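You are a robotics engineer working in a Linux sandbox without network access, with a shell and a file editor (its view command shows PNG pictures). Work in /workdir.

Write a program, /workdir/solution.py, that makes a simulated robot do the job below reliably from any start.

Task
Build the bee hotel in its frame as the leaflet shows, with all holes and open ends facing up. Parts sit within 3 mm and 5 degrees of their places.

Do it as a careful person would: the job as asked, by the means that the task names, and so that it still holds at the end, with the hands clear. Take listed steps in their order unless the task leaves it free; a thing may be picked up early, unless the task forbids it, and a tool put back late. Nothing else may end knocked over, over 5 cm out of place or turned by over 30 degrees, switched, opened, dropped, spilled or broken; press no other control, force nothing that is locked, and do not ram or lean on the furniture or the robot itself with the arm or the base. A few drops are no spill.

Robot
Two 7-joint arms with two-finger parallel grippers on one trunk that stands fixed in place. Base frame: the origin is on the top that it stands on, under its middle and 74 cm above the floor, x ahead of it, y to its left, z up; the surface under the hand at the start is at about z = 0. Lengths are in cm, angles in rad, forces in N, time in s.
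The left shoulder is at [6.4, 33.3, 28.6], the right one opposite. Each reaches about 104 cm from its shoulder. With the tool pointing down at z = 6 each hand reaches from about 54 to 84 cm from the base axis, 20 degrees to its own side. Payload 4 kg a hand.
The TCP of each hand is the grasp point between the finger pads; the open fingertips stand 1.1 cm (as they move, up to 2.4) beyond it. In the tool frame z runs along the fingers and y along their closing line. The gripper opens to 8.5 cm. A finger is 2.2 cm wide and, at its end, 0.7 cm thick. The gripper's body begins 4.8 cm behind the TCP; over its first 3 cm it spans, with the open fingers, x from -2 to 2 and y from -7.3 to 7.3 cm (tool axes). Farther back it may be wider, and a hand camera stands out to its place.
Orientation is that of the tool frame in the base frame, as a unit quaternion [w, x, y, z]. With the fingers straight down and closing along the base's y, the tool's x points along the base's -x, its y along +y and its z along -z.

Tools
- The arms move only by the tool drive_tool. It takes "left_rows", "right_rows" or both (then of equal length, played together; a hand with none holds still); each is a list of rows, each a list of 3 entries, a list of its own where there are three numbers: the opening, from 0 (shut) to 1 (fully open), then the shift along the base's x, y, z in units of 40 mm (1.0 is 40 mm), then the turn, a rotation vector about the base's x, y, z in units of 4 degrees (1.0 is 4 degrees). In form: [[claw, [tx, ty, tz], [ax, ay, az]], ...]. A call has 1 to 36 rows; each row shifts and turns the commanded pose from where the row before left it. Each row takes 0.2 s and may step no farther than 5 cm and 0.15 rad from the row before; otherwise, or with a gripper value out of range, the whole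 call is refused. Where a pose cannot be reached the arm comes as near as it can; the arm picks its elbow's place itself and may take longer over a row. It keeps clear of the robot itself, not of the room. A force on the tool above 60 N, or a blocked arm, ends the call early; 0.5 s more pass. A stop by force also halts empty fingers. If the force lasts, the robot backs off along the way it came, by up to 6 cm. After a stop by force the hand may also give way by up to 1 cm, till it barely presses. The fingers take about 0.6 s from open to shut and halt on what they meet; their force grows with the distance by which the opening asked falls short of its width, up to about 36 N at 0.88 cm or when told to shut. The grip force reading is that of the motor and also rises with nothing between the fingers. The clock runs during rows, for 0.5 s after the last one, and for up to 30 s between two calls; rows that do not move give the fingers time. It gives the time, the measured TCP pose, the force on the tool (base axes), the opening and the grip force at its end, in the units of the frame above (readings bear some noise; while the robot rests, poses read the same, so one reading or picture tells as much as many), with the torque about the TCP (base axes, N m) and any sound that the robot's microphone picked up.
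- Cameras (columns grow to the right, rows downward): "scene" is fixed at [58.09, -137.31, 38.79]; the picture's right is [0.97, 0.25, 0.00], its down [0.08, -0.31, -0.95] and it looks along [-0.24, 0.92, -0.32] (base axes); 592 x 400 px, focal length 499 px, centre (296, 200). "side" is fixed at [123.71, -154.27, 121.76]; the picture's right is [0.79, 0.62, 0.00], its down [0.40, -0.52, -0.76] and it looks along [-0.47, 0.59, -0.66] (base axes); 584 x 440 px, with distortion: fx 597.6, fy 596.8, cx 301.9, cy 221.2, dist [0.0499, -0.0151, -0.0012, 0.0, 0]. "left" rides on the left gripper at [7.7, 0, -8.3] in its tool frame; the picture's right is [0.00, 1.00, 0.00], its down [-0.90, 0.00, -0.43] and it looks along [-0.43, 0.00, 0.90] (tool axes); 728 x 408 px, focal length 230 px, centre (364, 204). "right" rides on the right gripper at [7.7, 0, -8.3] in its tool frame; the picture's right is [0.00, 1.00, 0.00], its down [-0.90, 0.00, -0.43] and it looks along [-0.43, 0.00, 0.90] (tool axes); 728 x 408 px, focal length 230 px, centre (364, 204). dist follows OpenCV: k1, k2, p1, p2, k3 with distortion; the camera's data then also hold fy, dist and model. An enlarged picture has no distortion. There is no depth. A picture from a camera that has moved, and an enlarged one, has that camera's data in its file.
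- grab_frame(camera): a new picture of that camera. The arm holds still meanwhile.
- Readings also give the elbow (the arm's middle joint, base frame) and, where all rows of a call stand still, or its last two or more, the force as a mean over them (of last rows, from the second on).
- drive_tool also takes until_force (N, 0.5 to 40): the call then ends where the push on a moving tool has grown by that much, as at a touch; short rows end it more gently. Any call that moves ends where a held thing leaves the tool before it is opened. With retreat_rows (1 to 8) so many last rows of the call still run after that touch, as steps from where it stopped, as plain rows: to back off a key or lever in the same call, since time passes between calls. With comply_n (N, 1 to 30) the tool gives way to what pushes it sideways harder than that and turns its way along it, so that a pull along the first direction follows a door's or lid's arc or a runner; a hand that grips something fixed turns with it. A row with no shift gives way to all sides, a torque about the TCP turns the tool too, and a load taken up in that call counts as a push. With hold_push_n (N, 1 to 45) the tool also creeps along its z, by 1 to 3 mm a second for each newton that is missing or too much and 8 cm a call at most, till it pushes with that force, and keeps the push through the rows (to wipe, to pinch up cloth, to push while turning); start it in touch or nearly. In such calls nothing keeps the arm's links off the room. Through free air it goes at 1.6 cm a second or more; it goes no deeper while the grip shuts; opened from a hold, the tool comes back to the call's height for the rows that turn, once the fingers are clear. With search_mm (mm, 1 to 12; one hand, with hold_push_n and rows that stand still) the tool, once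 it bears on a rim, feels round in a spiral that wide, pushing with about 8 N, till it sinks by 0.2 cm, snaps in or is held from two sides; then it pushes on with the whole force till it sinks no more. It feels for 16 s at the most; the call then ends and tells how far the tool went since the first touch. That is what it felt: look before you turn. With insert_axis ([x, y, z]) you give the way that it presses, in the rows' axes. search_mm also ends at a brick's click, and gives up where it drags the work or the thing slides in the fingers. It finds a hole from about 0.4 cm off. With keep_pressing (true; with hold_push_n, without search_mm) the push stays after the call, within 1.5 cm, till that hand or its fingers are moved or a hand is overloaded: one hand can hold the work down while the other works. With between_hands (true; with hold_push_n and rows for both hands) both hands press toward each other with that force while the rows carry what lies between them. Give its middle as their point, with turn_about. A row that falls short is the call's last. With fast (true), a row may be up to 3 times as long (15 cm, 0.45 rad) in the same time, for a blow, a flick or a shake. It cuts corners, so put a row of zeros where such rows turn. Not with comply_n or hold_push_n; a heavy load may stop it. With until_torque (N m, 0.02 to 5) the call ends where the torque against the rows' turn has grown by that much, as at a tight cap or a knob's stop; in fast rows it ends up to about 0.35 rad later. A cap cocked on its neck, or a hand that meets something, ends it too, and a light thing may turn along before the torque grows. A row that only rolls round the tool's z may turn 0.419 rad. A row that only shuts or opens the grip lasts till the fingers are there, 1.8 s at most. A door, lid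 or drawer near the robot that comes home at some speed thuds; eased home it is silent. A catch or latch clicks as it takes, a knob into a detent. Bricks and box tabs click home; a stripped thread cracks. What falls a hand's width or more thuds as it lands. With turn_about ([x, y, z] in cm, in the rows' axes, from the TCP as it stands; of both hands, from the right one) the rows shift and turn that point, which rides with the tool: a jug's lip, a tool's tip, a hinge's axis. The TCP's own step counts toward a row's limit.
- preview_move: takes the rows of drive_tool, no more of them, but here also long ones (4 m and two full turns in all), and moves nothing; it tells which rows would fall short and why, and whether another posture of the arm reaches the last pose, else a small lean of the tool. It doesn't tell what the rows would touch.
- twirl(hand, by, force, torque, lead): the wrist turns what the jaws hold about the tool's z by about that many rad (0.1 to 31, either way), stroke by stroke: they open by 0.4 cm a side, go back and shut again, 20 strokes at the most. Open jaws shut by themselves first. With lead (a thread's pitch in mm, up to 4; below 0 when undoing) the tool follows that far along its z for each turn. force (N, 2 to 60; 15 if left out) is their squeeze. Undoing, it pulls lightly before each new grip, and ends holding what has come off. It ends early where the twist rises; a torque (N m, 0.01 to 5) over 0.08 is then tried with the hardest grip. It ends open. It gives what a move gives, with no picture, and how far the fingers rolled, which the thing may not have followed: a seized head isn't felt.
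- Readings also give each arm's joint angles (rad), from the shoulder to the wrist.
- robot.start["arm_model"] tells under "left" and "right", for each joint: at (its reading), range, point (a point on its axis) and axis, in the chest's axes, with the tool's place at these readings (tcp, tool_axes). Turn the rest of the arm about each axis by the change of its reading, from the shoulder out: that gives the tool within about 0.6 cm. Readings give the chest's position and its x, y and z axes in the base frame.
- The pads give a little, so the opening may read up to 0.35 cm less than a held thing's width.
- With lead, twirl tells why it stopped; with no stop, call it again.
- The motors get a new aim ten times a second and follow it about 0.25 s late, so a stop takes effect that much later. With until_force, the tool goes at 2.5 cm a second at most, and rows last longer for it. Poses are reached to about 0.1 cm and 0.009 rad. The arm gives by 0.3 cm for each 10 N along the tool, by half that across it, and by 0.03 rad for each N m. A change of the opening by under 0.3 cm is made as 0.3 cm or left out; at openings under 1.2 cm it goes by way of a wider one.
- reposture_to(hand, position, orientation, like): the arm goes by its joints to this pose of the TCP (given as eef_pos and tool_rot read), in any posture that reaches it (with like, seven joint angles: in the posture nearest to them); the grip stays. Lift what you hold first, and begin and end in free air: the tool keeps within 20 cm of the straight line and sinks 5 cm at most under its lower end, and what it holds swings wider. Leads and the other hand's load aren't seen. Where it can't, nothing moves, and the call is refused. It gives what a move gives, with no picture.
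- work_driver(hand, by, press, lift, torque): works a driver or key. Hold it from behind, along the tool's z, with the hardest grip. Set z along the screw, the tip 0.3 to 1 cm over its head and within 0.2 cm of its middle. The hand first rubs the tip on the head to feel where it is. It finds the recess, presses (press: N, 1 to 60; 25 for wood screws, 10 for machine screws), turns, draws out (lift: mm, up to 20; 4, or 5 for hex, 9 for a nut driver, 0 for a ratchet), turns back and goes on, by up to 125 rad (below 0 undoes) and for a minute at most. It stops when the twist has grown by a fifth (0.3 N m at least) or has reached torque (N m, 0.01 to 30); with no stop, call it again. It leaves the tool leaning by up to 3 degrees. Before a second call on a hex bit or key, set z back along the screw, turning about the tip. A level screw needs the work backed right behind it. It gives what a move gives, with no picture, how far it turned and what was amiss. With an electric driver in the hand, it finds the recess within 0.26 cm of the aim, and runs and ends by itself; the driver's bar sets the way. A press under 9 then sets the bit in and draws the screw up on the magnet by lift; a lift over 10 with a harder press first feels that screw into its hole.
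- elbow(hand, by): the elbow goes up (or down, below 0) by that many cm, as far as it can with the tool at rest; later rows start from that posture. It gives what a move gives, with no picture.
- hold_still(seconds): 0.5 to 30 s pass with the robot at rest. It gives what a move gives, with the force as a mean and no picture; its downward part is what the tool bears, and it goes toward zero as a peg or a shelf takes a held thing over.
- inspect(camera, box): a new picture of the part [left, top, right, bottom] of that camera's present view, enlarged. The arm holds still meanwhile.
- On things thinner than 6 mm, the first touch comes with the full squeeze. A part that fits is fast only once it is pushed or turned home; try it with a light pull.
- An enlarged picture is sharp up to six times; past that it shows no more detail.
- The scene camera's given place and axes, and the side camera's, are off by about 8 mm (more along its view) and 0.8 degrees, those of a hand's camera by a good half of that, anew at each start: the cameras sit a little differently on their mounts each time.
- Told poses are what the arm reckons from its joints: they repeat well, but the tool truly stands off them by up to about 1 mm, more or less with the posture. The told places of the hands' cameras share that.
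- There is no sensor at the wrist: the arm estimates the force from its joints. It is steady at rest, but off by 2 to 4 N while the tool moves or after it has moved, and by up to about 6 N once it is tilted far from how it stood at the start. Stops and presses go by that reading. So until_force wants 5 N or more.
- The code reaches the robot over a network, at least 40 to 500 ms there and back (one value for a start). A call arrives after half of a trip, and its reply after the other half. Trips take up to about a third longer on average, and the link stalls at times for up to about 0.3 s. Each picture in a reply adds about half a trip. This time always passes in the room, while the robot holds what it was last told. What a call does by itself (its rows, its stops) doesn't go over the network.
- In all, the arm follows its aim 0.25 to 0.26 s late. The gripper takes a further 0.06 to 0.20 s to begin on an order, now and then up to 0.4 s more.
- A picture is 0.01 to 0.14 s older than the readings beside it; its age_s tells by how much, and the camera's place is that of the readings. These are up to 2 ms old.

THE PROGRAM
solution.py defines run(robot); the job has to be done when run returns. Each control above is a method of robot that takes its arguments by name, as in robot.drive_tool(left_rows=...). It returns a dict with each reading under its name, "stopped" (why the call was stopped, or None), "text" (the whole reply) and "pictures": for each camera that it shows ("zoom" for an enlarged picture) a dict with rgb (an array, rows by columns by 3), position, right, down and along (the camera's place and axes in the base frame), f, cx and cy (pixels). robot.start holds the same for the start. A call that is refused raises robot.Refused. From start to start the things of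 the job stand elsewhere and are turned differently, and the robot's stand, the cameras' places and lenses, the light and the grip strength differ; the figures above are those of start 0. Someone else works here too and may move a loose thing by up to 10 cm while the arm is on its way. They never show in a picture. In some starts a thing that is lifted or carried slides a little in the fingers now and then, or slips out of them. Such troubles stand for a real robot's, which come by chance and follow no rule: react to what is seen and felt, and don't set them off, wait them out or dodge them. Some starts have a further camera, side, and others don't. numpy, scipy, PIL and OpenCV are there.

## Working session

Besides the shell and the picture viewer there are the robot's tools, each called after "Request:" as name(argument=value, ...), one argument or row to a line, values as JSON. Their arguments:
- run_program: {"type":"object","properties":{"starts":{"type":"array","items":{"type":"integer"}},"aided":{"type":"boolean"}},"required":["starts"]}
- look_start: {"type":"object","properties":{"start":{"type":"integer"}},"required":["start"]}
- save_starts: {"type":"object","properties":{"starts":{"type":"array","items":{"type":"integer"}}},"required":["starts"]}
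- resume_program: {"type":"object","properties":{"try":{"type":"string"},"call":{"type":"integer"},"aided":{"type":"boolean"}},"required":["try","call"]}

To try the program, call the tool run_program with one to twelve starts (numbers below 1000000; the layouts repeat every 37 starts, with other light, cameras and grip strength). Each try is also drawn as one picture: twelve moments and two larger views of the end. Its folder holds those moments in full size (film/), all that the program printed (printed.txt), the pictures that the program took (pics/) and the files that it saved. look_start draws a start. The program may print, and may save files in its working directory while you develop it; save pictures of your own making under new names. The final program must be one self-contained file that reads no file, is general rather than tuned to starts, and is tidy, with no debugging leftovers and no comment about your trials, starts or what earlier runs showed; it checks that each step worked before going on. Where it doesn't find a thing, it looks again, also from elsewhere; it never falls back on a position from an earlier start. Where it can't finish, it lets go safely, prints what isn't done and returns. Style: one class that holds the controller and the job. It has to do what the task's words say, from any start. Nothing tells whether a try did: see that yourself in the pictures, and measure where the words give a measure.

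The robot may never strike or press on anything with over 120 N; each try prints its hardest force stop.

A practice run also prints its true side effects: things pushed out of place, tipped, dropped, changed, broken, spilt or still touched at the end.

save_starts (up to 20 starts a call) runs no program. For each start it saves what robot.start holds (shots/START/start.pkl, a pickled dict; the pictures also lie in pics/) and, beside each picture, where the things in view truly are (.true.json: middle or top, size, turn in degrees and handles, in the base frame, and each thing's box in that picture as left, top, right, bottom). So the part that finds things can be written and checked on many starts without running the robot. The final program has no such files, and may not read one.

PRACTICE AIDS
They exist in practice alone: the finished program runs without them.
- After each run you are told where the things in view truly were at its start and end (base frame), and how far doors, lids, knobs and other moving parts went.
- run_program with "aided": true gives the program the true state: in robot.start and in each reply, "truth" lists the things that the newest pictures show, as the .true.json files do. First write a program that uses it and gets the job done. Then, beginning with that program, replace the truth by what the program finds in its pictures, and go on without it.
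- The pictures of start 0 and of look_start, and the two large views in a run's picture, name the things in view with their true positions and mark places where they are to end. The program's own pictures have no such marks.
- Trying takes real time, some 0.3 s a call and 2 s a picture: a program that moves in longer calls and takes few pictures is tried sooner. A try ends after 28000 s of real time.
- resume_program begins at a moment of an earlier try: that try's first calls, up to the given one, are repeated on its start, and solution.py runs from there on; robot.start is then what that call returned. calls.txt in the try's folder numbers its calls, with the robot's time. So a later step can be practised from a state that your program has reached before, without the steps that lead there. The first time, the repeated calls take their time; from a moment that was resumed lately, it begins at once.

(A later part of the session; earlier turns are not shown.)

```bash
cd /workdir && cat src/e_robot.py | head -420
```

```text
# ---------------------------------------------------------------- the job

TRAVEL_HEIGHT = 11.5
CARRY_GAP = 1.3
PARKING = (42.0, 33.0, 40.0)
FALLEN_TILT = 12.0
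SWEEP_RADII = (37.0, 44.0, 30.0)
SWAYS = (0.0, 0.1, 0.1, 0.14, 0.0, 0.14, 0.18, 0.18, 0.22)
FRAME_MIDDLE = level(-12.0)
MOUNT_SPREAD = [0.5, 0.5, 0.5, 0.6, 0.6, 0.6]


def standing(shape):
    """Uncertainty of a thing that stands on a level face."""
    return [0.5, 0.5, 0.0, 0.0, 0.0, 4.0 * bool(shape.symmetry)]


def adrift(shape, spread):
    """Uncertainty of a part that may lie in any way."""
    return spread * np.array([1, 1, 1, 10, 10, 10 * bool(shape.symmetry)])


def foot_of(shape):
    """The corners of a part's foot; of a round one, its middle."""
    corners = shape.solids[0].corners
    return corners[corners[:, 2] == 0] * bool(shape.symmetry)


def best_of(parts):
    return max(parts, key=lambda part: part.merit)


def overlap(item, other):
    """Whether two things would take up the same room."""
    cores = [(b, apply(inverse(b.pose) @ a.pose, a.shape.skin)) for a, b in ((item, other), (other, item))]
    return any(inside(b.shape.solids, points).any() for b, points in cores)


def sits_at(part, place):
    """Whether a part is within 3 mm and 5 degrees of a place."""
    offset, symmetry = inverse(place) @ part.pose, part.shape.symmetry
    yaw = (heading(offset[:, 0]) + symmetry / 2) % symmetry - symmetry / 2 if symmetry else 0.0
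    shift = apply(offset, part.shape.middle) - part.shape.middle
    return np.linalg.norm(shift) < 0.3 and np.hypot(tilt(offset), yaw) < 5


class BeeHotel:
    """Drives the right arm, keeps track of the parts and builds them in one by one."""

    def __init__(self, robot):
        self.robot = robot
        self.reply = robot.start
        self.aim = self.measured()
        self.gap = FULL_GAP
        self.camera_in_tool = inverse(self.aim) @ self.told_pose(robot.start["pictures"]["right"])
        self.mounts = {"right": np.eye(4), "scene": np.eye(4)}
        self.overview = self.view_of(robot.start["pictures"]["scene"], "scene")
        self.random = np.random.default_rng(0)
        self.steps = leaflet()
        self.frame, self.fixtures, self.hazard = None, [], None
        self.loose, self.built, self.missed = [], [], []
        self.held, self.in_hand = None, None
        self.attempts = 0

    def things(self):
        return [self.frame, *self.built, *self.loose]

    def scenery(self):
        """All that may hide a part."""
        return self.things() + self.fixtures + [self.held] * bool(self.held)

    def place_of(self, step):
        return self.frame.pose @ step.place

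    def hotel(self):
        """The frame, and the parts built into it at the places where it holds them."""
        return [self.frame, *(thing(step.shape, self.place_of(step)) for step in self.steps[:len(self.built)])]

    # ------------------------------------------------------------ moving

    def measured(self):
        w, x, y, z = self.reply["right_tool_rot"]
        return pose(self.reply["right_eef_pos"], np.degrees(Rotation.from_quat([x, y, z, w]).as_rotvec()))

    def drive(self, path, **options):
        """Plays the poses as rows; tells whether the tool got to their end."""
        for first in range(0, len(path), 36):
            rows = []
            for goal in path[first:first + 36]:
                shift, turn = difference(self.aim, goal)
                rows.append([min(1.0, self.gap / FULL_GAP), (shift / 4).tolist(), (turn / 4).tolist()])
                self.aim = goal
            self.reply = self.robot.drive_tool(right_rows=rows, **options)
            shift, turn = difference(self.aim, self.measured())
            short = self.reply["stopped"] or np.linalg.norm(shift) > 1.2 or np.linalg.norm(turn) > 5
            if short:
                self.note("! short", shift, turn, np.array(self.reply["right_joint angles"])) if not self.reply["stopped"] else 0
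                self.aim = self.measured()
            self.check_hold()
            if short:
                return False
        return True

    def check_hold(self):
        """Raises InterruptedError if the fingers have lost their part."""
        if self.held and self.reply["right_finger_gap"] < gap_for(self.held.shape, inverse(self.in_hand)) - 0.45:
            part, self.held = self.held, None
            part.pose = self.aim @ self.in_hand
            self.missed.append(part)
            raise InterruptedError(f"the {part.shape.name} slipped out of the fingers")

    def route(self, goals, stride):
        """Poses that lead through the goals on arcs about the arm's column."""
        path, last = [], self.aim
        for goal in goals:
            start, end = to_polar(last), to_polar(goal)
            shares = np.linspace(0, 1, 13)[1:-1] if np.abs(end - start).max() > 3 else []
            fine = [last, *(leaned_into_reach(from_polar(start + s * (end - start))) for s in shares), goal]
            moves = [difference(a, b) for a, b in zip(fine, fine[1:])]
            cost = np.r_[0, np.cumsum([max(np.linalg.norm(s) / stride, np.linalg.norm(t) / 7.5, 1e-6)
                                       for s, t in moves])]
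            for spent in np.linspace(0, cost[-1], int(cost[-1]) + 2)[1:]:
                i = min(np.searchsorted(cost, spent), len(moves)) - 1
                share = (spent - cost[i]) / (cost[i + 1] - cost[i])
                path.append(nudged(fine[i], share * moves[i][0], share * moves[i][1]))
            last = goal
        return path

    def move(self, *goals, stride=4.0, rest=1, **options):
        return self.drive(self.route(goals, stride) + [goals[-1]] * rest, **options)

    def set_gap(self, gap):
        self.gap = gap
        self.drive([self.aim] * 2)

    def raised(self, tool, lowest=TRAVEL_HEIGHT):
        """The pose lifted till the fingers, and what they hold, clear that height."""
        bottom = apply(tool, gripper_points(self.gap))[:, 2].min()
        if self.held:
            bottom = min(bottom, corners_of(thing(self.held.shape, tool @ self.in_hand))[:, 2].min())
        return nudged(tool, UP * max(0.0, lowest - bottom))

    def rise(self):
        self.move(leaned_into_reach(self.raised(self.aim)), stride=1.5)

    def cross(self, goal, **options):
        """Up, across and down to the goal, over the tops of all parts; tells whether the tool got there."""
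        lowest = TRAVEL_HEIGHT + 1.5 * bool(self.held)
        above = [leaned_into_reach(self.raised(leaned_into_reach(self.raised(tool, lowest)), lowest))
                 for tool in (self.aim, goal)]
        detour = away_from_column(above[0]) + away_from_column(above[1])[::-1]
        apart = np.abs(to_polar(above[0]) - to_polar(above[1]))[[1, 3]].max() > 15
        arrived = self.move(above[0], *detour * int(apart), above[1], goal, **options)
        shift, turn = difference(self.aim, self.measured())
        self.aim = nudged(self.aim, 0.5 * shift, 0.5 * turn)
        return arrived

    def unwind(self):
        """Brings the arm, high in free air, back to its plain posture with the elbow up."""
        self.note("! unwind", np.array(self.reply["right_joint angles"]))
        self.cross(from_polar([40.0, 0.0, 32.0, 180.0, 0, 0]))
        with suppress(self.robot.Refused):
            self.reply = self.robot.reposture_to(
                hand="right", position=self.reply["right_eef_pos"], orientation=self.reply["right_tool_rot"],
                like=[0.0, 0.2, 0.0, 1.5, 0.0, 1.4, 0.0])
        self.aim = self.measured()

    def travel(self, goal):
        """Takes the empty hand to the goal, from the plain posture if the arm has wound up or falls short."""
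        if abs(self.reply["right_joint angles"][2]) < 1.3 and self.cross(goal):
            return True
        self.unwind()
        return self.cross(goal)

    def lower(self, distance, stride, force):
        """Feels its way straight down; gives how much of the distance is left."""
        floor, left = self.measured()[2, 3] - distance, distance
        while not self.move(nudged(self.aim, -UP * left), stride=stride, rest=0, until_force=force):
            before, left = left, self.measured()[2, 3] - floor
            if before - left < 0.15 or left < 0.1:
                return left
        return 0.0

    def park_left_arm(self):
        """Takes the left hand up and over to its own side, out of the right arm's way."""
        for goal in ((42.0, self.reply["left_eef_pos"][1] + 5, 38.0), PARKING, PARKING):
            shift = np.subtract(goal, self.reply["left_eef_pos"])
            count = int(np.linalg.norm(shift) / 4) + 1
            self.reply = self.robot.drive_tool(left_rows=[[1.0, (shift / count / 4).tolist(), [0.0] * 3]] * count)
        if np.linalg.norm(np.subtract(PARKING, self.reply["left_eef_pos"])) > 3:
            self.note("! park", np.array(self.reply["left_eef_pos"]))
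            self.reply = self.robot.reposture_to(hand="left", position=list(PARKING), orientation=[0.0, 0.0, 1.0, 0.0])

    # ------------------------------------------------------------ looking

    @staticmethod
    def told_pose(picture):
        axes = np.column_stack([picture["right"], picture["down"], picture["along"]])
        return pose(picture["position"], np.degrees(Rotation.from_matrix(axes).as_rotvec()))

    def view_of(self, picture, camera):
        """The picture, brightened if it is dim, with its camera's corrected pose."""
        image = cv2.GaussianBlur(picture["rgb"].astype(np.float32), (0, 0), 0.7)
        told = self.told_pose(picture)
        tool = told @ inverse(self.camera_in_tool) if camera == "right" else self.measured()
        view = SimpleNamespace(
            image=image * 105 / np.clip(image.mean(), 50, 105), camera=camera,
            focal=picture["f"], centre=np.array([picture["cx"], picture["cy"]]) - 0.5,
            pose=told @ self.mounts[camera], tool=tool,
            gripper=obstacle(gripper_solids(self.reply["right_finger_gap"]), tool))
        view.usable = usable_part(view)
        return view

    def look(self):
        return self.view_of(self.robot.grab_frame(camera="right")["pictures"]["right"], "right")

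    def look_from(self, tools):
        views = []
        for tool in tools:
            self.travel(leaned_into_reach(tool))
            views.append(self.look())
        return views

    def look_closely(self, view, points):
        """An enlarged view of the points by a camera that hasn't moved since its last view."""
        pixels, size = project(view, points.reshape(-1, 3))[0], np.array(view.image.shape[1::-1])
        low = np.clip(pixels.min(axis=0) - 8, 0, size - 30)
        high = np.clip(pixels.max(axis=0) + 8, low + 30, size)
        reply = self.robot.inspect(camera=view.camera, box=[int(n) for n in (*low, *high)])
        return self.view_of(reply["pictures"]["zoom"], view.camera)

    def look_across(self):
        """An enlarged view of the frame and the held part by the scene camera; none if it misses the frame."""
        if not self.overview:
            return []
        view = self.look_closely(self.overview, np.vstack([corners_of(self.frame), corners_of(self.held)]))
        fit([view], [(self.frame, np.zeros(6))], self.scenery(), (0.25, 0.15, 0.1), [0.1, 0.1, 0.1, 0.02, 0.02, 0.1])
        self.note("    across", support([view], self.frame, self.scenery()))
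        return [view] if support([view], self.frame, self.scenery())[0] > 0.45 else []

    def sweep(self, radius):
        """Views of the whole work area, taken on an arc about the arm's column."""
        bearings = np.arange(-66.0, 70.0, 19.0)[::-1 if to_polar(self.aim)[1] > 0 else 1]
        self.move(leaned_into_reach(self.raised(self.aim, 25.0)), rest=0)
        return self.look_from([from_polar([radius, bearing, 27.0, 90.0, 0, 0]) for bearing in bearings])

    def circle(self, middle):
        """Views of a spot from its four sides."""
        tools = [middle @ level(yaw=side) @ downward(-4.0, 0, 21.0, 0) for side in range(0, 360, 90)]
        return self.look_from(sorted(tools, key=lambda tool: to_polar(tool)[3]))

    def ring(self, spot):
        """Four slanting views of a spot, taken well in front of the arm's column."""
        radius, bearing = to_polar(level(max(spot[0], 24.0), spot[1]))[:2]
        middle, tools = level(*SHOULDER[:2], 0, bearing), []
        for side, outward in ((1, -1), (1, 1), (-1, 1), (-1, -1)):
            away = np.clip(radius, 34, 60) + 11 * outward
            tools.append(middle @ downward(away, -5.0 * side, 18.0 + 0.5 * spot[2], 180 - 90 * side))
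        return self.look_from(tools)

    # ------------------------------------------------------------ finding

    def calibrate(self, views, items, reaches):
        """Fits the things and the hand camera's mount to the views together."""
        loose = [(item, standing(item.shape)) for item in items]
        self.mounts["right"] = self.mounts["right"] @ fit(views, loose, items, reaches, MOUNT_SPREAD)

    def calibrate_scene_camera(self):
        """Fits the scene camera's pose to the frame; the camera stays unused if no pose fits well."""
        view = self.look_closely(self.overview, corners_of(self.frame) + np.array([[[-3, -3, -3]], [[3, 3, 3]]]))
        told, seen, fits = view.pose, thing(FRAME, self.frame.pose), []
        scan([view], seen, self.loose, told, [span(4.0, 0.1), span(4.0, 0.1), 0, 0, 0, 0])
        for x, y in product(span(0.4, 0.2), repeat=2):
            view.pose = self.frame.pose @ inverse(seen.pose) @ told @ level(x, y)
            fit([view], [(self.frame, np.zeros(6))], self.loose, (0.4, 0.3, 0.2, 0.15, 0.1), [1, 1, 1.5, 0.8, 0.8, 0.8])
            fits.append((support([view], self.frame, self.loose)[0], view.pose))
        share, self.overview.pose = max(fits, key=itemgetter(0))
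        self.mounts["scene"] = inverse(told) @ self.overview.pose
        self.note("scene", np.r_[difference(np.eye(4), self.mounts["scene"])], (share, sum(f[0] > 0.85 for f in fits)))
        if share < 0.8:
            self.overview = None

    @staticmethod
    def spot_frame(views):
        """The frame's rough pose, or None."""
        (corner, far), cell = WORK_AREA, 0.25
        size = tuple(int(n) for n in (far - corner) / cell)
        plan = cv2.GaussianBlur(plan_of_edges(views, WALL_TOP, corner, size, cell), (0, 0), 0.8)
        points, tangents = level_edges(FRAME, WALL_TOP)
        for x, y, yaw in best_matches(plan, corner, cell, points - FRAME_MIDDLE[:3, 3], tangents, range(0, 360, 3)):
            return level(x, y, 0, yaw) @ inverse(FRAME_MIDDLE)
        return None

    def measure_frame(self, rough, close, wide):
        """Calibrates the hand camera's mount on the frame; tells whether the views then agree."""
        middles = []
        for view in close:
            seen = thing(FRAME, rough)
            ranges = [span(2.0, 0.2), span(2.0, 0.2), span(1.2, 0.6), 0, 0, span(2, 2)]
            scan([view], seen, [], rough @ FRAME_MIDDLE, ranges)
            fit([view], [(seen, [1, 1, 1, 0.3, 0.3, 3])], [], (0.4, 0.3, 0.2))
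            middles.append((seen.pose @ FRAME_MIDDLE)[:3, 3])
        middle = np.mean(middles, axis=0) * (1, 1, 0)
        shift = pose(np.mean([(middle - m) @ view.pose[:3, :3] for m, view in zip(middles, close)], axis=0))
        self.frame = thing(FRAME, level(*middle, heading(seen.pose[:, 0])) @ inverse(FRAME_MIDDLE))
        self.mounts["right"] = self.mounts["right"] @ shift
        for view in close + wide:
            view.pose = view.pose @ shift
        self.calibrate(close + wide, [self.frame], (0.4, 0.3, 0.2, 0.15, 0.1))
        return min(support([view], self.frame, [])[0] for view in close) > 0.7

    def missing(self, shape):
        """How many parts of that shape are not known to be anywhere."""
        return sum(step.shape is shape for step in self.steps) - sum(item.shape is shape for item in self.scenery())

    def candidates(self, views, shape, area, count):
        """Up to count parts of that shape that the views may show standing ready in the area."""
        corner, cell = np.array(area[0]), 0.15
        size = tuple(int(n) for n in (area[1] - corner) / cell)
        plan = plan_of_edges(views, shape.seat + shape.top, corner, size, cell)
        points, tangents = level_edges(shape, shape.top)
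        yaws = np.arange(0, 180, 24 / np.linalg.norm(points[:, :2], axis=1).max()) if shape.symmetry else [0]
        fixed, found = [self.frame, *self.built], []
        for x, y, yaw in islice(best_matches(plan, corner, cell, points, tangents, yaws), 80):
            near = best_views(views, np.array([x, y, shape.seat + shape.top]), 4)
            parts = [thing(shape, level(x, y, shape.seat, yaw + turn), shape.holder - 0.1)
                     for turn in range(0, max(shape.symmetry, 1), 180)]
            off = off_colour(near, parts[0], fixed)
            if off > 0.3 or any(overlap(parts[0], other) for other in fixed):
                continue
            for part in parts:
                fit(near, [(part, standing(shape))], fixed, (0.3, 0.2, 0.12))
                part.merit = support(near, part, fixed)[0] - 0.8 * max(0.0, off - 0.08)
            found.append(best_of(parts))
            if len(found) == count:
                break
        return found

    def find_parts(self, views, area=WORK_AREA):
        """Adds to the loose parts those missing ones that the views show standing ready in the area."""
        found = [part for shape in KIT if self.missing(shape)
                 for part in self.candidates(views, shape, area, self.missing(shape) + 5)]
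        for part in sorted(found, key=lambda part: -part.merit):
            if part.merit > 0.55 and self.missing(part.shape) and not any(overlap(part, t) for t in self.loose):
                self.loose.append(part)
        self.missed = [part for part in self.missed if self.missing(part.shape)]

    def rated(self, views, shape, where):
        """A part fitted to the views from that pose, with a merit that favours its top showing and pointing up."""
        part, things = thing(shape, where, pivot=pose(shape.middle)), self.scenery()
        views = showing(views, part, self.things())
        fit(views, [(part, adrift(shape, 0.5))], things, (0.45, 0.3, 0.2, 0.12))
        share, count = support(views, part, things)
        off = off_colour(views, part, self.things())
        taken = any(np.linalg.norm(middle_of(part) - middle_of(other)) < 1.5 for other in self.built + self.loose)
        sunk = max(0.0, -0.3 - corners_of(part)[:, 2].min())
        part.merit = (share * min(1.0, count / 80, 0.4 + 0.2 * len(views)) - 0.8 * max(0.0, off - 0.15) - taken - sunk
                      + 0.15 * openness(views, part, things) + 0.02 * part.pose[2, 2])
        return part

    def locate(self, views, shape, last=None):
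        """The missing part of that shape that the views most likely show, anywhere or near where it last was."""
        heights = height_map(self.things() + self.fixtures, 0)
        area = around(middle_of(last), 17) if last else WORK_AREA
        guesses = [part.pose for part in self.candidates(views, shape, area, 3) + [last] * bool(last)]
        guesses += [self.place_of(step) for step in self.steps[len(self.built):] if step.shape is shape]
        found = [self.rated(views, shape, where) for where in guesses]
        for attempt in range(6 if last else 2):
            if last and attempt % 2 == 0:
                swarm = tumbled(last, heights, self.random)
            else:
                swarm = scattered(shape, area, heights, self.random)
            guesses = likely_poses(views, shape, swarm, heights, self.things(), self.random)
            found += [self.rated(views, shape, where) for where in guesses]
            found += [self.rated(views, shape, where) for where in twins(shape, best_of(found).pose)]
            part = best_of(found)
            if attempt and part.merit > 0.75:
                break
        if tilt(part.pose) < 2.5:
            part.pose = level(*part.pose[:3, 3], heading(part.pose[:, 0]))
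        elif not shape.symmetry:
            part.pose = part.pose @ level(yaw=heading(part.pose[2]))
        self.note("  locate", shape.name, middle_of(part), part.pose[:3, 2], part.merit)
        return part

    def search_near(self, last):
        """Looks round where a missing part last was, and again round what it finds if that is off the middle."""
        self.gap = FULL_GAP
        for attempt in range(2):
            part = self.locate(self.ring(middle_of(last)), last.shape, last)
            if part.merit > 0.6 and (attempt or np.linalg.norm((middle_of(part) - middle_of(last))[:2]) < 8):
                self.loose.append(part)
                return
            if part.merit < 0.4:
                return
            last = part

    def search(self, shapes):
        """Looks for missing parts where they were last missed, and for those of the shapes all over the work area."""
        while self.missed:
            part = self.missed.pop()
            if self.missing(part.shape):
                self.search_near(part)
        for radius in SWEEP_RADII:
            if any(map(self.missing, shapes)):
                views = self.sweep(radius)
                self.find_parts(views)
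                self.note("  search", radius, *[shape.name for shape in filter(self.missing, KIT)])
                for shape in filter(self.missing, shapes):
                    self.search_near(self.locate(views, shape))

    def survey(self):
        """Finds the frame and the parts, and calibrates the cameras on them."""
        for radius in SWEEP_RADII:
            self.mounts["right"] = np.eye(4)
            wide = self.sweep(radius)
            rough = self.spot_frame(wide)
            close = [] if rough is None else self.circle(rough @ FRAME_MIDDLE)
```

```bash
cd /workdir && cat src/e_robot.py | sed -n '420,873p'
```

```text
            close = [] if rough is None else self.circle(rough @ FRAME_MIDDLE)
            if close and self.measure_frame(rough, close, wide):
                break
        else:
            raise RuntimeError("the frame was not found")
        self.find_parts(close + wide)
        self.calibrate(close + wide, self.things(), (0.2, 0.15, 0.1))
        self.calibrate_scene_camera()
        self.search(KIT)
        self.map_bench()

    def map_bench(self):
        """Notes from the places of the frame and the parts where the cleats, the holders and the bench are."""
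        groups = [[part for part in self.loose if part.shape.holder == height]
                  for height in {part.shape.holder for part in self.loose} - {0.0}]
        self.fixtures = [obstacle(CLEATS + FLOOR_AND_RING, self.frame.pose), *map(holder_of, groups)]
        self.hazard = hazard_map(self.things())

    def forget(self, part):
        self.loose = without(self.loose, part)
        self.missed.append(part)

    def confirm(self, view, part, least=0.6):
        """Fits a loose part to the view; forgets it if it should be seen there and isn't."""
        before = part.pose; 0 and self.note()
        spread = standing(part.shape) if tilt(part.pose) < FALLEN_TILT else adrift(part.shape, 0.08)
        fit([view], [(part, spread)], self.scenery(), (0.4, 0.3, 0.2, 0.12))
        share, count = support([view], part, self.scenery())
        self.note("  seen" if least > 0.5 else "  gone", part.shape.name, np.r_[difference(before, part.pose)][[0, 1, 5]], (share, count)) if least > 0.5 or (share < least and count > 30) else 0
        if share < least and count > 30:
            self.forget(part)
            return False
        return True

    def upside_down(self, view, part):
        """Whether the view shows a part's holes to be at the other end than its pose has them."""
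        return openness([view], part, self.scenery()) < -0.7

    def review(self, view):
        """Checks that the loose parts near the hand are still where they were; forgets any that aren't."""
        for part in self.loose:
            if np.linalg.norm(part.pose[:2, 3] - view.tool[:2, 3]) < 22 and best_views([view], middle_of(part), 1):
                before = part.pose
                self.confirm(view, part, least=0.4)
                part.pose = before

    # ------------------------------------------------------------ picking

    @staticmethod
    def awkwardness(tool, gap, things):
        """Cost of a tool pose: infinite where the arm can't take it or the gripper has no room."""
        room = 0.0 if strain(tool) else clearance(tool, gap, things)
        aside = max(0.0, abs(heading(wrist_of(tool) - SHOULDER)) - 60)
        return np.inf if room < 0.03 else 1 / min(room, 1.2) + ((to_polar(tool)[3] - 180) / 150) ** 4 + 0.25 * aside

    def whim(self):
        """A chance cost that grows with the attempts at a step, so that a grip that failed isn't tried for ever."""
        return self.random.uniform(0, 0.6 * self.attempts)

    def placings(self, step, grip):
        """(cost, turn) of the best way round in which a part in that grip can be set in its place."""
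        place, hotel = nudged(self.place_of(step), UP * step.shape.sink), self.hotel()
        return min((self.awkwardness(place @ level(yaw=turn) @ grip, step.shape.width + 0.4, hotel), turn)
                   for turn in range(0, 360, step.shape.symmetry or 15))

    def top_grip(self, step, part):
        """(cost, grip) of the best grip on an upright part in which it can go straight to its place."""
        shape, best = part.shape, (np.inf, None)
        others = [COLUMN, *without(self.things(), part)]
        for lean in sorted(range(-15, 43, 3), key=abs):
            for turn in range(0, 360, shape.grip_step) if 0.25 * abs(lean) < best[0] else ():
                grip = level(yaw=turn) @ grip_pose(shape, lean)
                cost = 0.25 * abs(lean) + self.awkwardness(part.pose @ grip, shape.width + 1.2, others) + self.whim()
                if cost < best[0]:
                    best = min(best, (cost + self.placings(step, grip)[0], grip), key=itemgetter(0))
        return best

    def any_grip(self, part):
        """(cost, grip) of the best grip on a part that lies in any way."""
        others, best = [COLUMN, *without(self.things(), part)], (np.inf, None)
        grips = [(cost + self.whim(), grip) for cost, grip in grips_from_all_sides(part)]
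        for cost, grip in sorted(grips, key=itemgetter(0)):
            if cost > best[0]:
                break
            tool, gap = part.pose @ grip, gap_for(part.shape, grip) + 1.2
            room = 0.0 if strain(tool) else min(clearance(nudged(tool, way_out(tool, d)), gap, others) for d in (0, 2))
            if room > 0.08:
                cost += 0.15 / room + 4 * (clearance(tool, gap, self.fixtures) < 0.08)
                best = min(best, (cost, grip), key=itemgetter(0))
        return best

    def choose(self, step, parts):
        """The part to take for the step, the grip, and whether the part can go to its place in that grip."""
        upright = [part for part in parts if tilt(part.pose) < FALLEN_TILT]
        fallen = [part for part in parts if tilt(part.pose) >= FALLEN_TILT]
        for group, direct in ((fallen, False), (upright, True), (upright, False)):
            choices = [(*(self.top_grip(step, part) if direct else self.any_grip(part)), part) for part in group]
            cost, grip, part = min(choices, default=(np.inf, None, None), key=lambda choice: choice[0] + 0.05
                                   * np.linalg.norm((choice[2].pose - self.place_of(step))[:2, 3]))
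            if cost < np.inf:
                self.note("pick" if direct else "! rescue", step.shape.name, cost, part.pose[:3, 3], to_polar(part.pose @ grip))
                return part, grip, direct
        raise RuntimeError(f"the {step.shape.name} " + ("can't be gripped as it lies" if parts else "was not found"))

    def gauge(self, block):
        """Measures from straight above which side of a nearly square block is the longer; tells whether it is there."""
        radius, bearing = to_polar(block.pose)[:2]
        above = from_polar([radius + 1.0, bearing, 18.0 + block.pose[2, 3], 40.0 if radius < 35 else 180.0, 0, 0])
        view, = self.look_from([above @ pose(-self.camera_in_tool[:3, 3] * (1, 1, 0))])
        if not self.confirm(view, block):
            return False
        view = self.look_closely(view, corners_of(block))
        seen = thing(block.shape, block.pose)
        fit([view], [(seen, [0.1, 0.1, 0.2, 0, 0, 1])], [], (0.12, 0.08))
        points, tangents = visible_edges(view, seen, [])
        planes, miss, _ = match_edges(view, points, tangents, 0.1)
        local = apply(inverse(seen.pose), points)
        beyond = -miss * np.sign(dot(planes, (points - seen.pose[:3, 3]) * (1, 1, 0)))
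        sides = [beyond[side * local[:, axis] > 2.3] for axis in (0, 1) for side in (-1, 1)]
        excess = [np.median(side) if len(side) else 0.0 for side in sides]
        self.note("  gauge", np.array([sum(excess[:2]) + block.shape.length, sum(excess[2:]) + block.shape.width]) * 10, *map(len, sides))
        if sum(excess[:2]) + block.shape.length > sum(excess[2:]) + block.shape.width:
            block.pose = block.pose @ level(yaw=90)
        return True

    def take(self, part, grip):
        """Closes the fingers on a loose part; tells whether they hold it."""
        gap = gap_for(part.shape, grip)
        self.gap = min(FULL_GAP, gap + 4.0)
        above = self.raised(part.pose @ grip, max(TRAVEL_HEIGHT, corners_of(part)[:, 2].max() + 2))
        if not self.travel(leaned_into_reach(above)):
            return False
        view = self.look()
        self.review(view)
        if self.missed or not self.confirm(view, part):
            return False
        if self.upside_down(view, part):
            self.note("! upside down")
            part.pose = twins(part.shape, part.pose)[1]
            return False
        goal = part.pose @ grip
        self.gap = gap + 1.2
        entry = nudged(goal, way_out(goal, self.raised(goal, corners_of(part)[:, 2].max() + 0.8)[2, 3] - goal[2, 3]))
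        self.move(entry, until_force=15)
        self.move(goal, stride=0.6, until_force=12)
        if self.confirm(self.look(), part) and np.linalg.norm(difference(self.measured(), part.pose @ grip)[0]) < 0.4:
            self.set_gap(0.0)
            self.note("    gap", self.reply["right_finger_gap"])
            if abs(self.reply["right_finger_gap"] - gap) < 0.3:
                shift, turn = difference(inverse(grip), inverse(self.measured()) @ part.pose)
                self.held, self.in_hand = part, nudged(inverse(grip), shift * (1, 0, 1), turn * (0, 1, 0))
                self.loose = without(self.loose, part)
                self.note("  gripped")
                return True
            self.set_gap(gap + 1.2)
            self.forget(part)
        self.note("! take failed", difference(self.measured(), part.pose @ grip)[0])
        self.move(entry, stride=1.5)
        return False

    # ------------------------------------------------------------ carrying

    def track_held(self, views):
        """Follows the held part as it slides or turns between the pads; gives the share of its edges that agree."""
        part, tool, things = self.held, views[0].tool, self.things() + self.fixtures
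        kept, slid = (thing(part.shape, tool @ self.in_hand, pivot=inverse(self.in_hand)) for _ in range(2))
        scan(views, slid, things, tool, [span(1.8, 0.15), 0, span(1.8, 0.15), 0, span(21, 1.5), 0])
        for guess in (kept, slid):
            fit(views, [(guess, [0.2, 0.1, 0.2, 0.5, 1.5, 0.5])], things, (0.3, 0.2, 0.12, 0.08))
            shares, counts = np.transpose([support([view], guess, things) for view in views])
            guess.merit = np.average(shares, weights=np.minimum(counts, 30) + 1e-6)
        best = slid if kept.merit < 0.85 and slid.merit > kept.merit + 0.07 else kept
        part.pose, self.in_hand = best.pose, inverse(tool) @ best.pose
        self.note("    in hand", np.r_[difference(self.gripped, self.in_hand)], *[support([view], part, things) for view in views], "SLID" * (best is slid))
        return best.merit

    def check_grip(self, view):
        """Measures how the part sits in the fingers, from the hand camera's view and from across the bench."""
        self.held.pose = view.tool @ self.in_hand
        if self.track_held([view, *self.look_across()]) < 0.6:
            self.track_held([view])

    def heights(self, margin, but=None):
        """The height map of all that is known, with a berth for missed parts and for the leaflet behind the gable."""
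        unsure = [obstacle([disc(13, 0, CANE_HEIGHT)], level(*part.pose[:2, 3])) for part in self.missed]
        unsure.append(obstacle(LEAFLET_ZONE, self.frame.pose))
        return height_map(self.things() + without(self.fixtures, but) + unsure, margin)

    def way_to(self, goal):
        """Resting poses of the held part that lead to above the goal; a board first follows its slot."""
        shape, grip, start = self.held.shape, inverse(self.in_hand), self.aim @ self.in_hand
        way = []
        for holder in self.fixtures[1:] * bool(shape.seat):
            if inside(holder.shape.solids, start[None, :3, 3] + 0.4 * UP)[0]:
                way = along_slot(shape, grip, start, goal, holder, self.heights(1.0, but=holder))
        return way + low_way(shape, grip, [start, *way][-1], goal, self.heights(1.0), self.hazard)

    def legs_to(self, goal, gap):
        """Tool poses that take the held part to above the goal without short dips; a leg ends after each climb."""
        grip, last, way = inverse(self.in_hand), self.aim @ self.in_hand, self.way_to(goal)
        levels = grey_closing([last[2, 3]] + [where[2, 3] + gap for where in way], size=9, mode="nearest")[1:]
        legs = [[]]
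        for where, height in zip(way, levels):
            where = nudged(where, UP * (height - where[2, 3]))
            climb = where[2, 3] - last[2, 3]
            if abs(climb) > 0.3:
                legs[-1].append(nudged(last, UP * climb) if climb > 0 else nudged(where, -UP * climb))
            if climb > 1.5:
                legs.append([])
            legs[-1].append(where)
            last = where
        return [[leaned_into_reach(where @ grip) for where in leg] for leg in legs]

    def carry(self, goal):
        """Carries the held part to above the goal, low so that it can't fall far; tells whether it got there."""
        gap, corners = CARRY_GAP, self.held.shape.solids[0].corners
        for _ in range(8):
            planned, legs = self.in_hand, self.legs_to(goal, gap)
            self.note("  way", [(len(leg), round(float((leg[-1] @ planned)[2, 3]), 1)) for leg in legs].__repr__())
            for leg in legs:
                arrived = self.move(*leg, stride=1.5, rest=0, until_force=15)
                if arrived and leg is legs[-1]:
                    return True
                if not arrived:
                    self.note("! carry stopped", self.reply["stopped"], self.aim[:3, 3], np.array(self.reply["right_force"]))
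                    gap += 1.0
                view = self.look()
                self.check_grip(view)
                self.review(view)
                if not arrived or np.abs(apply(self.in_hand, corners) - apply(planned, corners)).max() > 0.5:
                    break
        return False

    def release(self):
        """Lets go of the held part and rises clear of it."""
        part, self.held = self.held, None
        part.pose, part.cover = self.measured() @ self.in_hand, -1.0
        self.set_gap(gap_for(part.shape, inverse(self.in_hand)) + 0.5)
        clear = max(TRAVEL_HEIGHT, corners_of(part)[:, 2].max() + 1)
        self.move(leaned_into_reach(self.raised(self.aim, clear)), stride=1.0)
        return part

    def lift(self):
        self.move(leaned_into_reach(self.raised(self.aim)), stride=1.0, until_force=20)
        self.check_grip(self.look())

    def turn_upright(self, step):
        """Turns a board that was taken as it lay upright over its place; tells whether this grip will do there."""
        self.lift()
        cost, turn = self.placings(step, inverse(self.in_hand))
        above = self.raised(self.place_of(step) @ step.approach @ level(yaw=turn) @ inverse(self.in_hand))
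        return cost < np.inf and self.cross(leaned_into_reach(above), stride=1.5)

    def set_down(self):
        """Sets the held part down on a free spot of the bench, upright if the grip allows it."""
        self.lift()
        distance = np.hypot(MAP_X - self.aim[0, 3], MAP_Y - self.aim[1, 3])
        tolls = 2 * self.hazard + 30 * np.maximum(self.hazard - 2, 0) + 0.03 * distance
        for _ in range(4):
            tolls += self.random.uniform(0, 0.5, tolls.shape)
            spot = free_spot(self.held.shape, inverse(self.in_hand), self.heights(2.0), tolls)
            self.note("! set down", spot[:3, 3], spot[:3, 2], to_polar(spot @ inverse(self.in_hand)))
            if self.cross(leaned_into_reach(self.raised(spot @ inverse(self.in_hand))), stride=1.5):
                break
            tolls += 20 * (np.hypot(MAP_X - spot[0, 3], MAP_Y - spot[1, 3]) < 7)
        self.check_grip(self.look())
        if self.move(nudged(spot, UP * 1.2) @ inverse(self.in_hand), stride=1.0, until_force=12):
            self.check_grip(self.look())
            self.move(nudged(spot, UP * 0.4) @ inverse(self.in_hand), stride=0.5, until_force=12)
        self.lower(1.0, 0.12, 8)
        self.note("! down", np.r_[difference(spot, self.measured() @ self.in_hand)])
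        part = self.release()
        part.pose = nudged(spot, (part.pose - spot)[:3, 3] * (1, 1, 0))
        self.loose.append(part)

    # ------------------------------------------------------------ placing

    def track_frame(self, view):
        """Follows the frame, with all that is built into it, as it shifts between its cleats."""
        before = self.frame.pose
        self.frame.pose = level(*before[:2, 3], 0, heading(before[:, 0]))
        fit([view], [(self.frame, [0.2, 0.2, 0.05, 0.1, 0.1, 0.5])], self.scenery(), (0.35, 0.2, 0.12, 0.08))
        for part in self.built:
            part.pose = self.frame.pose @ inverse(before) @ part.pose
        self.note("    frame", self.frame.pose[:3, 3], heading(self.frame.pose[:, 0]), support([view], self.frame, self.scenery()))

    def sight(self, step):
        """Looks at the held part and at the frame; gives the part's place, which for a cane goes by the plate."""
        view = self.look()
        self.held.pose = view.tool @ self.in_hand
        self.track_frame(view)
        self.check_grip(view)
        if step.shape is THICK_CANE or step.shape is THIN_CANE:
            plate = next(part for part in self.built if part.shape is CANE_PLATE)
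            fit([view], [(plate, [0.1, 0.1, 0.03, 0.1, 0.1, 0.5])], self.scenery(), (0.2, 0.12, 0.08))
            return plate.pose @ level(-PLATE_X, 0, -LEDGE_TOP) @ step.place
        return self.place_of(step)

    def align(self, goal):
        """Corrects the aim till the readings put the held part's foot at the goal; tells whether the way was free."""
        shape = self.held.shape
        foot = foot_of(shape)
        for attempt in range(10):
            now = self.measured() @ self.in_hand
            miss = apply(inverse(goal) @ now, foot) - foot
            if np.max(np.abs(miss) / (*shape.slack, 0.3)) < 0.45 + 0.05 * attempt:
                break
            shift, turn = difference(now, goal)
            gain = 1.0 if np.linalg.norm(shift) > 0.15 else 0.7
            correction = nudged(now, gain * shift, gain * turn) @ inverse(now)
            if not self.move(correction @ self.aim, stride=1.0, until_force=20):
                self.note("! align blocked")
                return False
        self.note("    aligned", attempt, np.r_[difference(np.eye(4), inverse(goal) @ self.measured() @ self.in_hand)])
        return True

    def height_over(self, place):
        return (self.measured() @ self.in_hand)[2, 3] - place[2, 3]

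    def hover(self, step, place, turn):
        """Brings the held part to just above its place, from the side if it must; tells whether it got there."""
        lowest, beside = step.entry + 0.4 - place[2, 3], place @ step.approach
        way = [(beside, max(self.height_over(place), lowest)), (beside, lowest), (place, lowest)]
        tools = [nudged(where, UP * height) @ turn @ inverse(self.in_hand) for where, height in way]
        self.move(*map(leaned_into_reach, tools), stride=1.0, until_force=10)
        self.note("! hover stopped", difference(self.aim, tools[-1])[0]) if self.reply["stopped"] else 0
        return np.linalg.norm(difference(self.aim, tools[-1])[0]) < 0.6

    def sway_down(self, sway):
        """Feels for a tight opening just below by swaying while it sinks."""
        foot, turn = self.aim @ self.in_hand, np.degrees(0.8 * sway / max(self.held.shape.length, 6.0))
        swings = np.sin(2 * np.pi * np.arange(1, 37)[:, None] / (9, 7.2, 12)) * (sway, sway, turn)
        self.drive([nudged(foot @ level(x, y, 0, yaw), -UP * sunk) @ inverse(self.in_hand)
                    for (x, y, yaw), sunk in zip(swings, np.linspace(0.2, 0.65, len(swings)))], until_force=12)

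    def insert(self, step, turn, sway):
        """Brings the held part from just above its place down to its seat; tells whether it got there."""
        depth = step.entry - step.place[2, 3]
        goal = self.sight(step) @ turn
        if not self.align(nudged(goal, UP * (depth + 0.3))):
            return False
        if sway:
            self.sway_down(sway)
        left = self.lower(self.height_over(goal) - depth + 0.9, 0.15, 8)
        self.note("  entry", left, np.r_[difference(np.eye(4), inverse(goal) @ self.measured() @ self.in_hand)] - [0, 0, depth, 0, 0, 0])
        goal = self.sight(step) @ turn
        self.note("  entered", np.r_[difference(np.eye(4), inverse(goal) @ self.measured() @ self.in_hand)] - [0, 0, depth, 0, 0, 0])
        foot = apply(inverse(goal) @ self.held.pose, foot_of(step.shape))
        if foot[:, 2].max() > depth - 0.35 or tilt(self.held.pose) > 3:
            return False
        left = self.lower(self.height_over(goal) - max(0.3, step.shape.sink), 0.45, 15)
        if left < 0.3 and not step.shape.sink:
            self.move(nudged(self.aim, -UP * 0.7), stride=0.12, rest=0, until_force=8)
        self.note("  seated", left, np.r_[difference(np.eye(4), inverse(goal) @ self.measured() @ self.in_hand)])
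        return self.height_over(goal) < 0.3 + step.shape.sink

    def place(self, step):
        """Brings the held part to its seat; tells whether it got there."""
        turn = level(yaw=self.placings(step, inverse(self.in_hand))[1])
        if not self.carry(self.place_of(step) @ step.approach @ turn):
            return False
        for sway in SWAYS:
            place = self.sight(step)
            tool = nudged(place, UP * step.shape.sink) @ turn @ inverse(self.in_hand)
            if clearance(tool, step.shape.width, self.hotel()) < -0.15:
                self.note("! no room")
                return False
            if self.hover(step, place, turn) and self.insert(step, turn, sway):
                return True
            self.move(self.raised(nudged(self.aim, UP), step.entry + 0.5), stride=0.5)
        return False

    def check_seat(self, step, part):
        """Looks at a part just released: it counts as built in if it is seen at its place, else as missed."""
        view, seen = self.look(), thing(part.shape, self.place_of(step))
        self.built.append(seen)
        self.track_frame(view)
        if not part.shape.symmetry:
            scan([view], seen, self.scenery(), seen.pose, [0, 0, 0, span(2.4, 0.4), span(2.4, 0.4), 0])
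        spread = [0.2, 0.2, 0.1, 0.5, 0.5, 1.0 * bool(part.shape.symmetry)]
        fit([view], [(seen, spread)], self.scenery(), (0.3, 0.2, 0.12, 0.08))
        self.note("  check", np.r_[difference(np.eye(4), inverse(self.place_of(step)) @ seen.pose)], support([view], seen, self.scenery()))
        seated = support([view], seen, self.scenery())[0] >= 0.6 and sits_at(seen, self.place_of(step))
        if not seated or self.upside_down(view, seen):
            self.missed.append(self.built.pop())
        self.review(view)

    # ------------------------------------------------------------ building

    def attempt(self, step):
        """One attempt at a step; it may only get as far as finding the part or standing it up."""
        self.search([step.shape])
        parts = [part for part in self.loose if part.shape is step.shape]
        for part in parts:
            if sits_at(part, self.place_of(step)):
                self.note("! found in place")
                self.loose = without(self.loose, part)
                self.built.append(part)
                return
        part, grip, direct = self.choose(step, parts)
        if direct and step.shape is DRILLED_BLOCK:
            if not self.gauge(part):
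                return
            part, grip, direct = self.choose(step, [part])
        if self.take(part, grip):
            if (direct or step.shape.seat and self.turn_upright(step)) and self.place(step):
                self.check_seat(step, self.release())
            else:
                self.set_down()

    def carry_out(self, step):
        done = len(self.built)
        for self.attempts in range(14):
            try:
                self.attempt(step)
            except InterruptedError as loss:
                self.note("LOST", self.aim[:3, 3])
                print(f"{loss}; looking for it")
                self.rise()
            if len(self.built) > done:
                return
        raise RuntimeError(f"the {step.shape.name} could not be set in its place")

    def check_hotel(self):
        """Looks at the hotel from all sides; gives the steps whose parts aren't seen in their places."""
        self.gap = FULL_GAP
        views = self.circle(self.frame.pose @ FRAME_MIDDLE)
        hotel = [(item, standing(item.shape)) for item in (self.frame, *self.built)]
        fit(views, hotel, self.scenery(), (0.2, 0.12, 0.08))
        self.note("final", *[(support(views, part, self.scenery())[0], 100 * np.linalg.norm((part.pose - self.place_of(step))[:3, 3])) for step, part in zip(self.steps, self.built)])
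        return [step for step, part in zip(self.steps, self.built)
                if support(views, part, self.scenery())[0] < 0.4 or not sits_at(part, self.place_of(step))]

    def withdraw(self):
        """Puts down whatever is still held and lifts the hand clear."""
        with suppress(InterruptedError, self.robot.Refused):
            if self.held:
                self.set_down()
        self.move(leaned_into_reach(self.raised(self.aim, 25.0)), stride=2.0)

    def build(self):
        try:
            self.park_left_arm()
            self.survey()
            for step in self.steps:
                self.note("== step", len(self.built), "t", self.reply["t"])
                self.carry_out(step)
            undone = self.check_hotel()
        except (RuntimeError, self.robot.Refused) as trouble:
            print(f"Stopping: {trouble}")
            self.note("FAILED", repr(trouble))
            undone = self.steps[len(self.built):]
        self.withdraw()
        print("Not done: " + ", ".join(step.shape.name for step in undone) if undone else "The bee hotel is built.")
```

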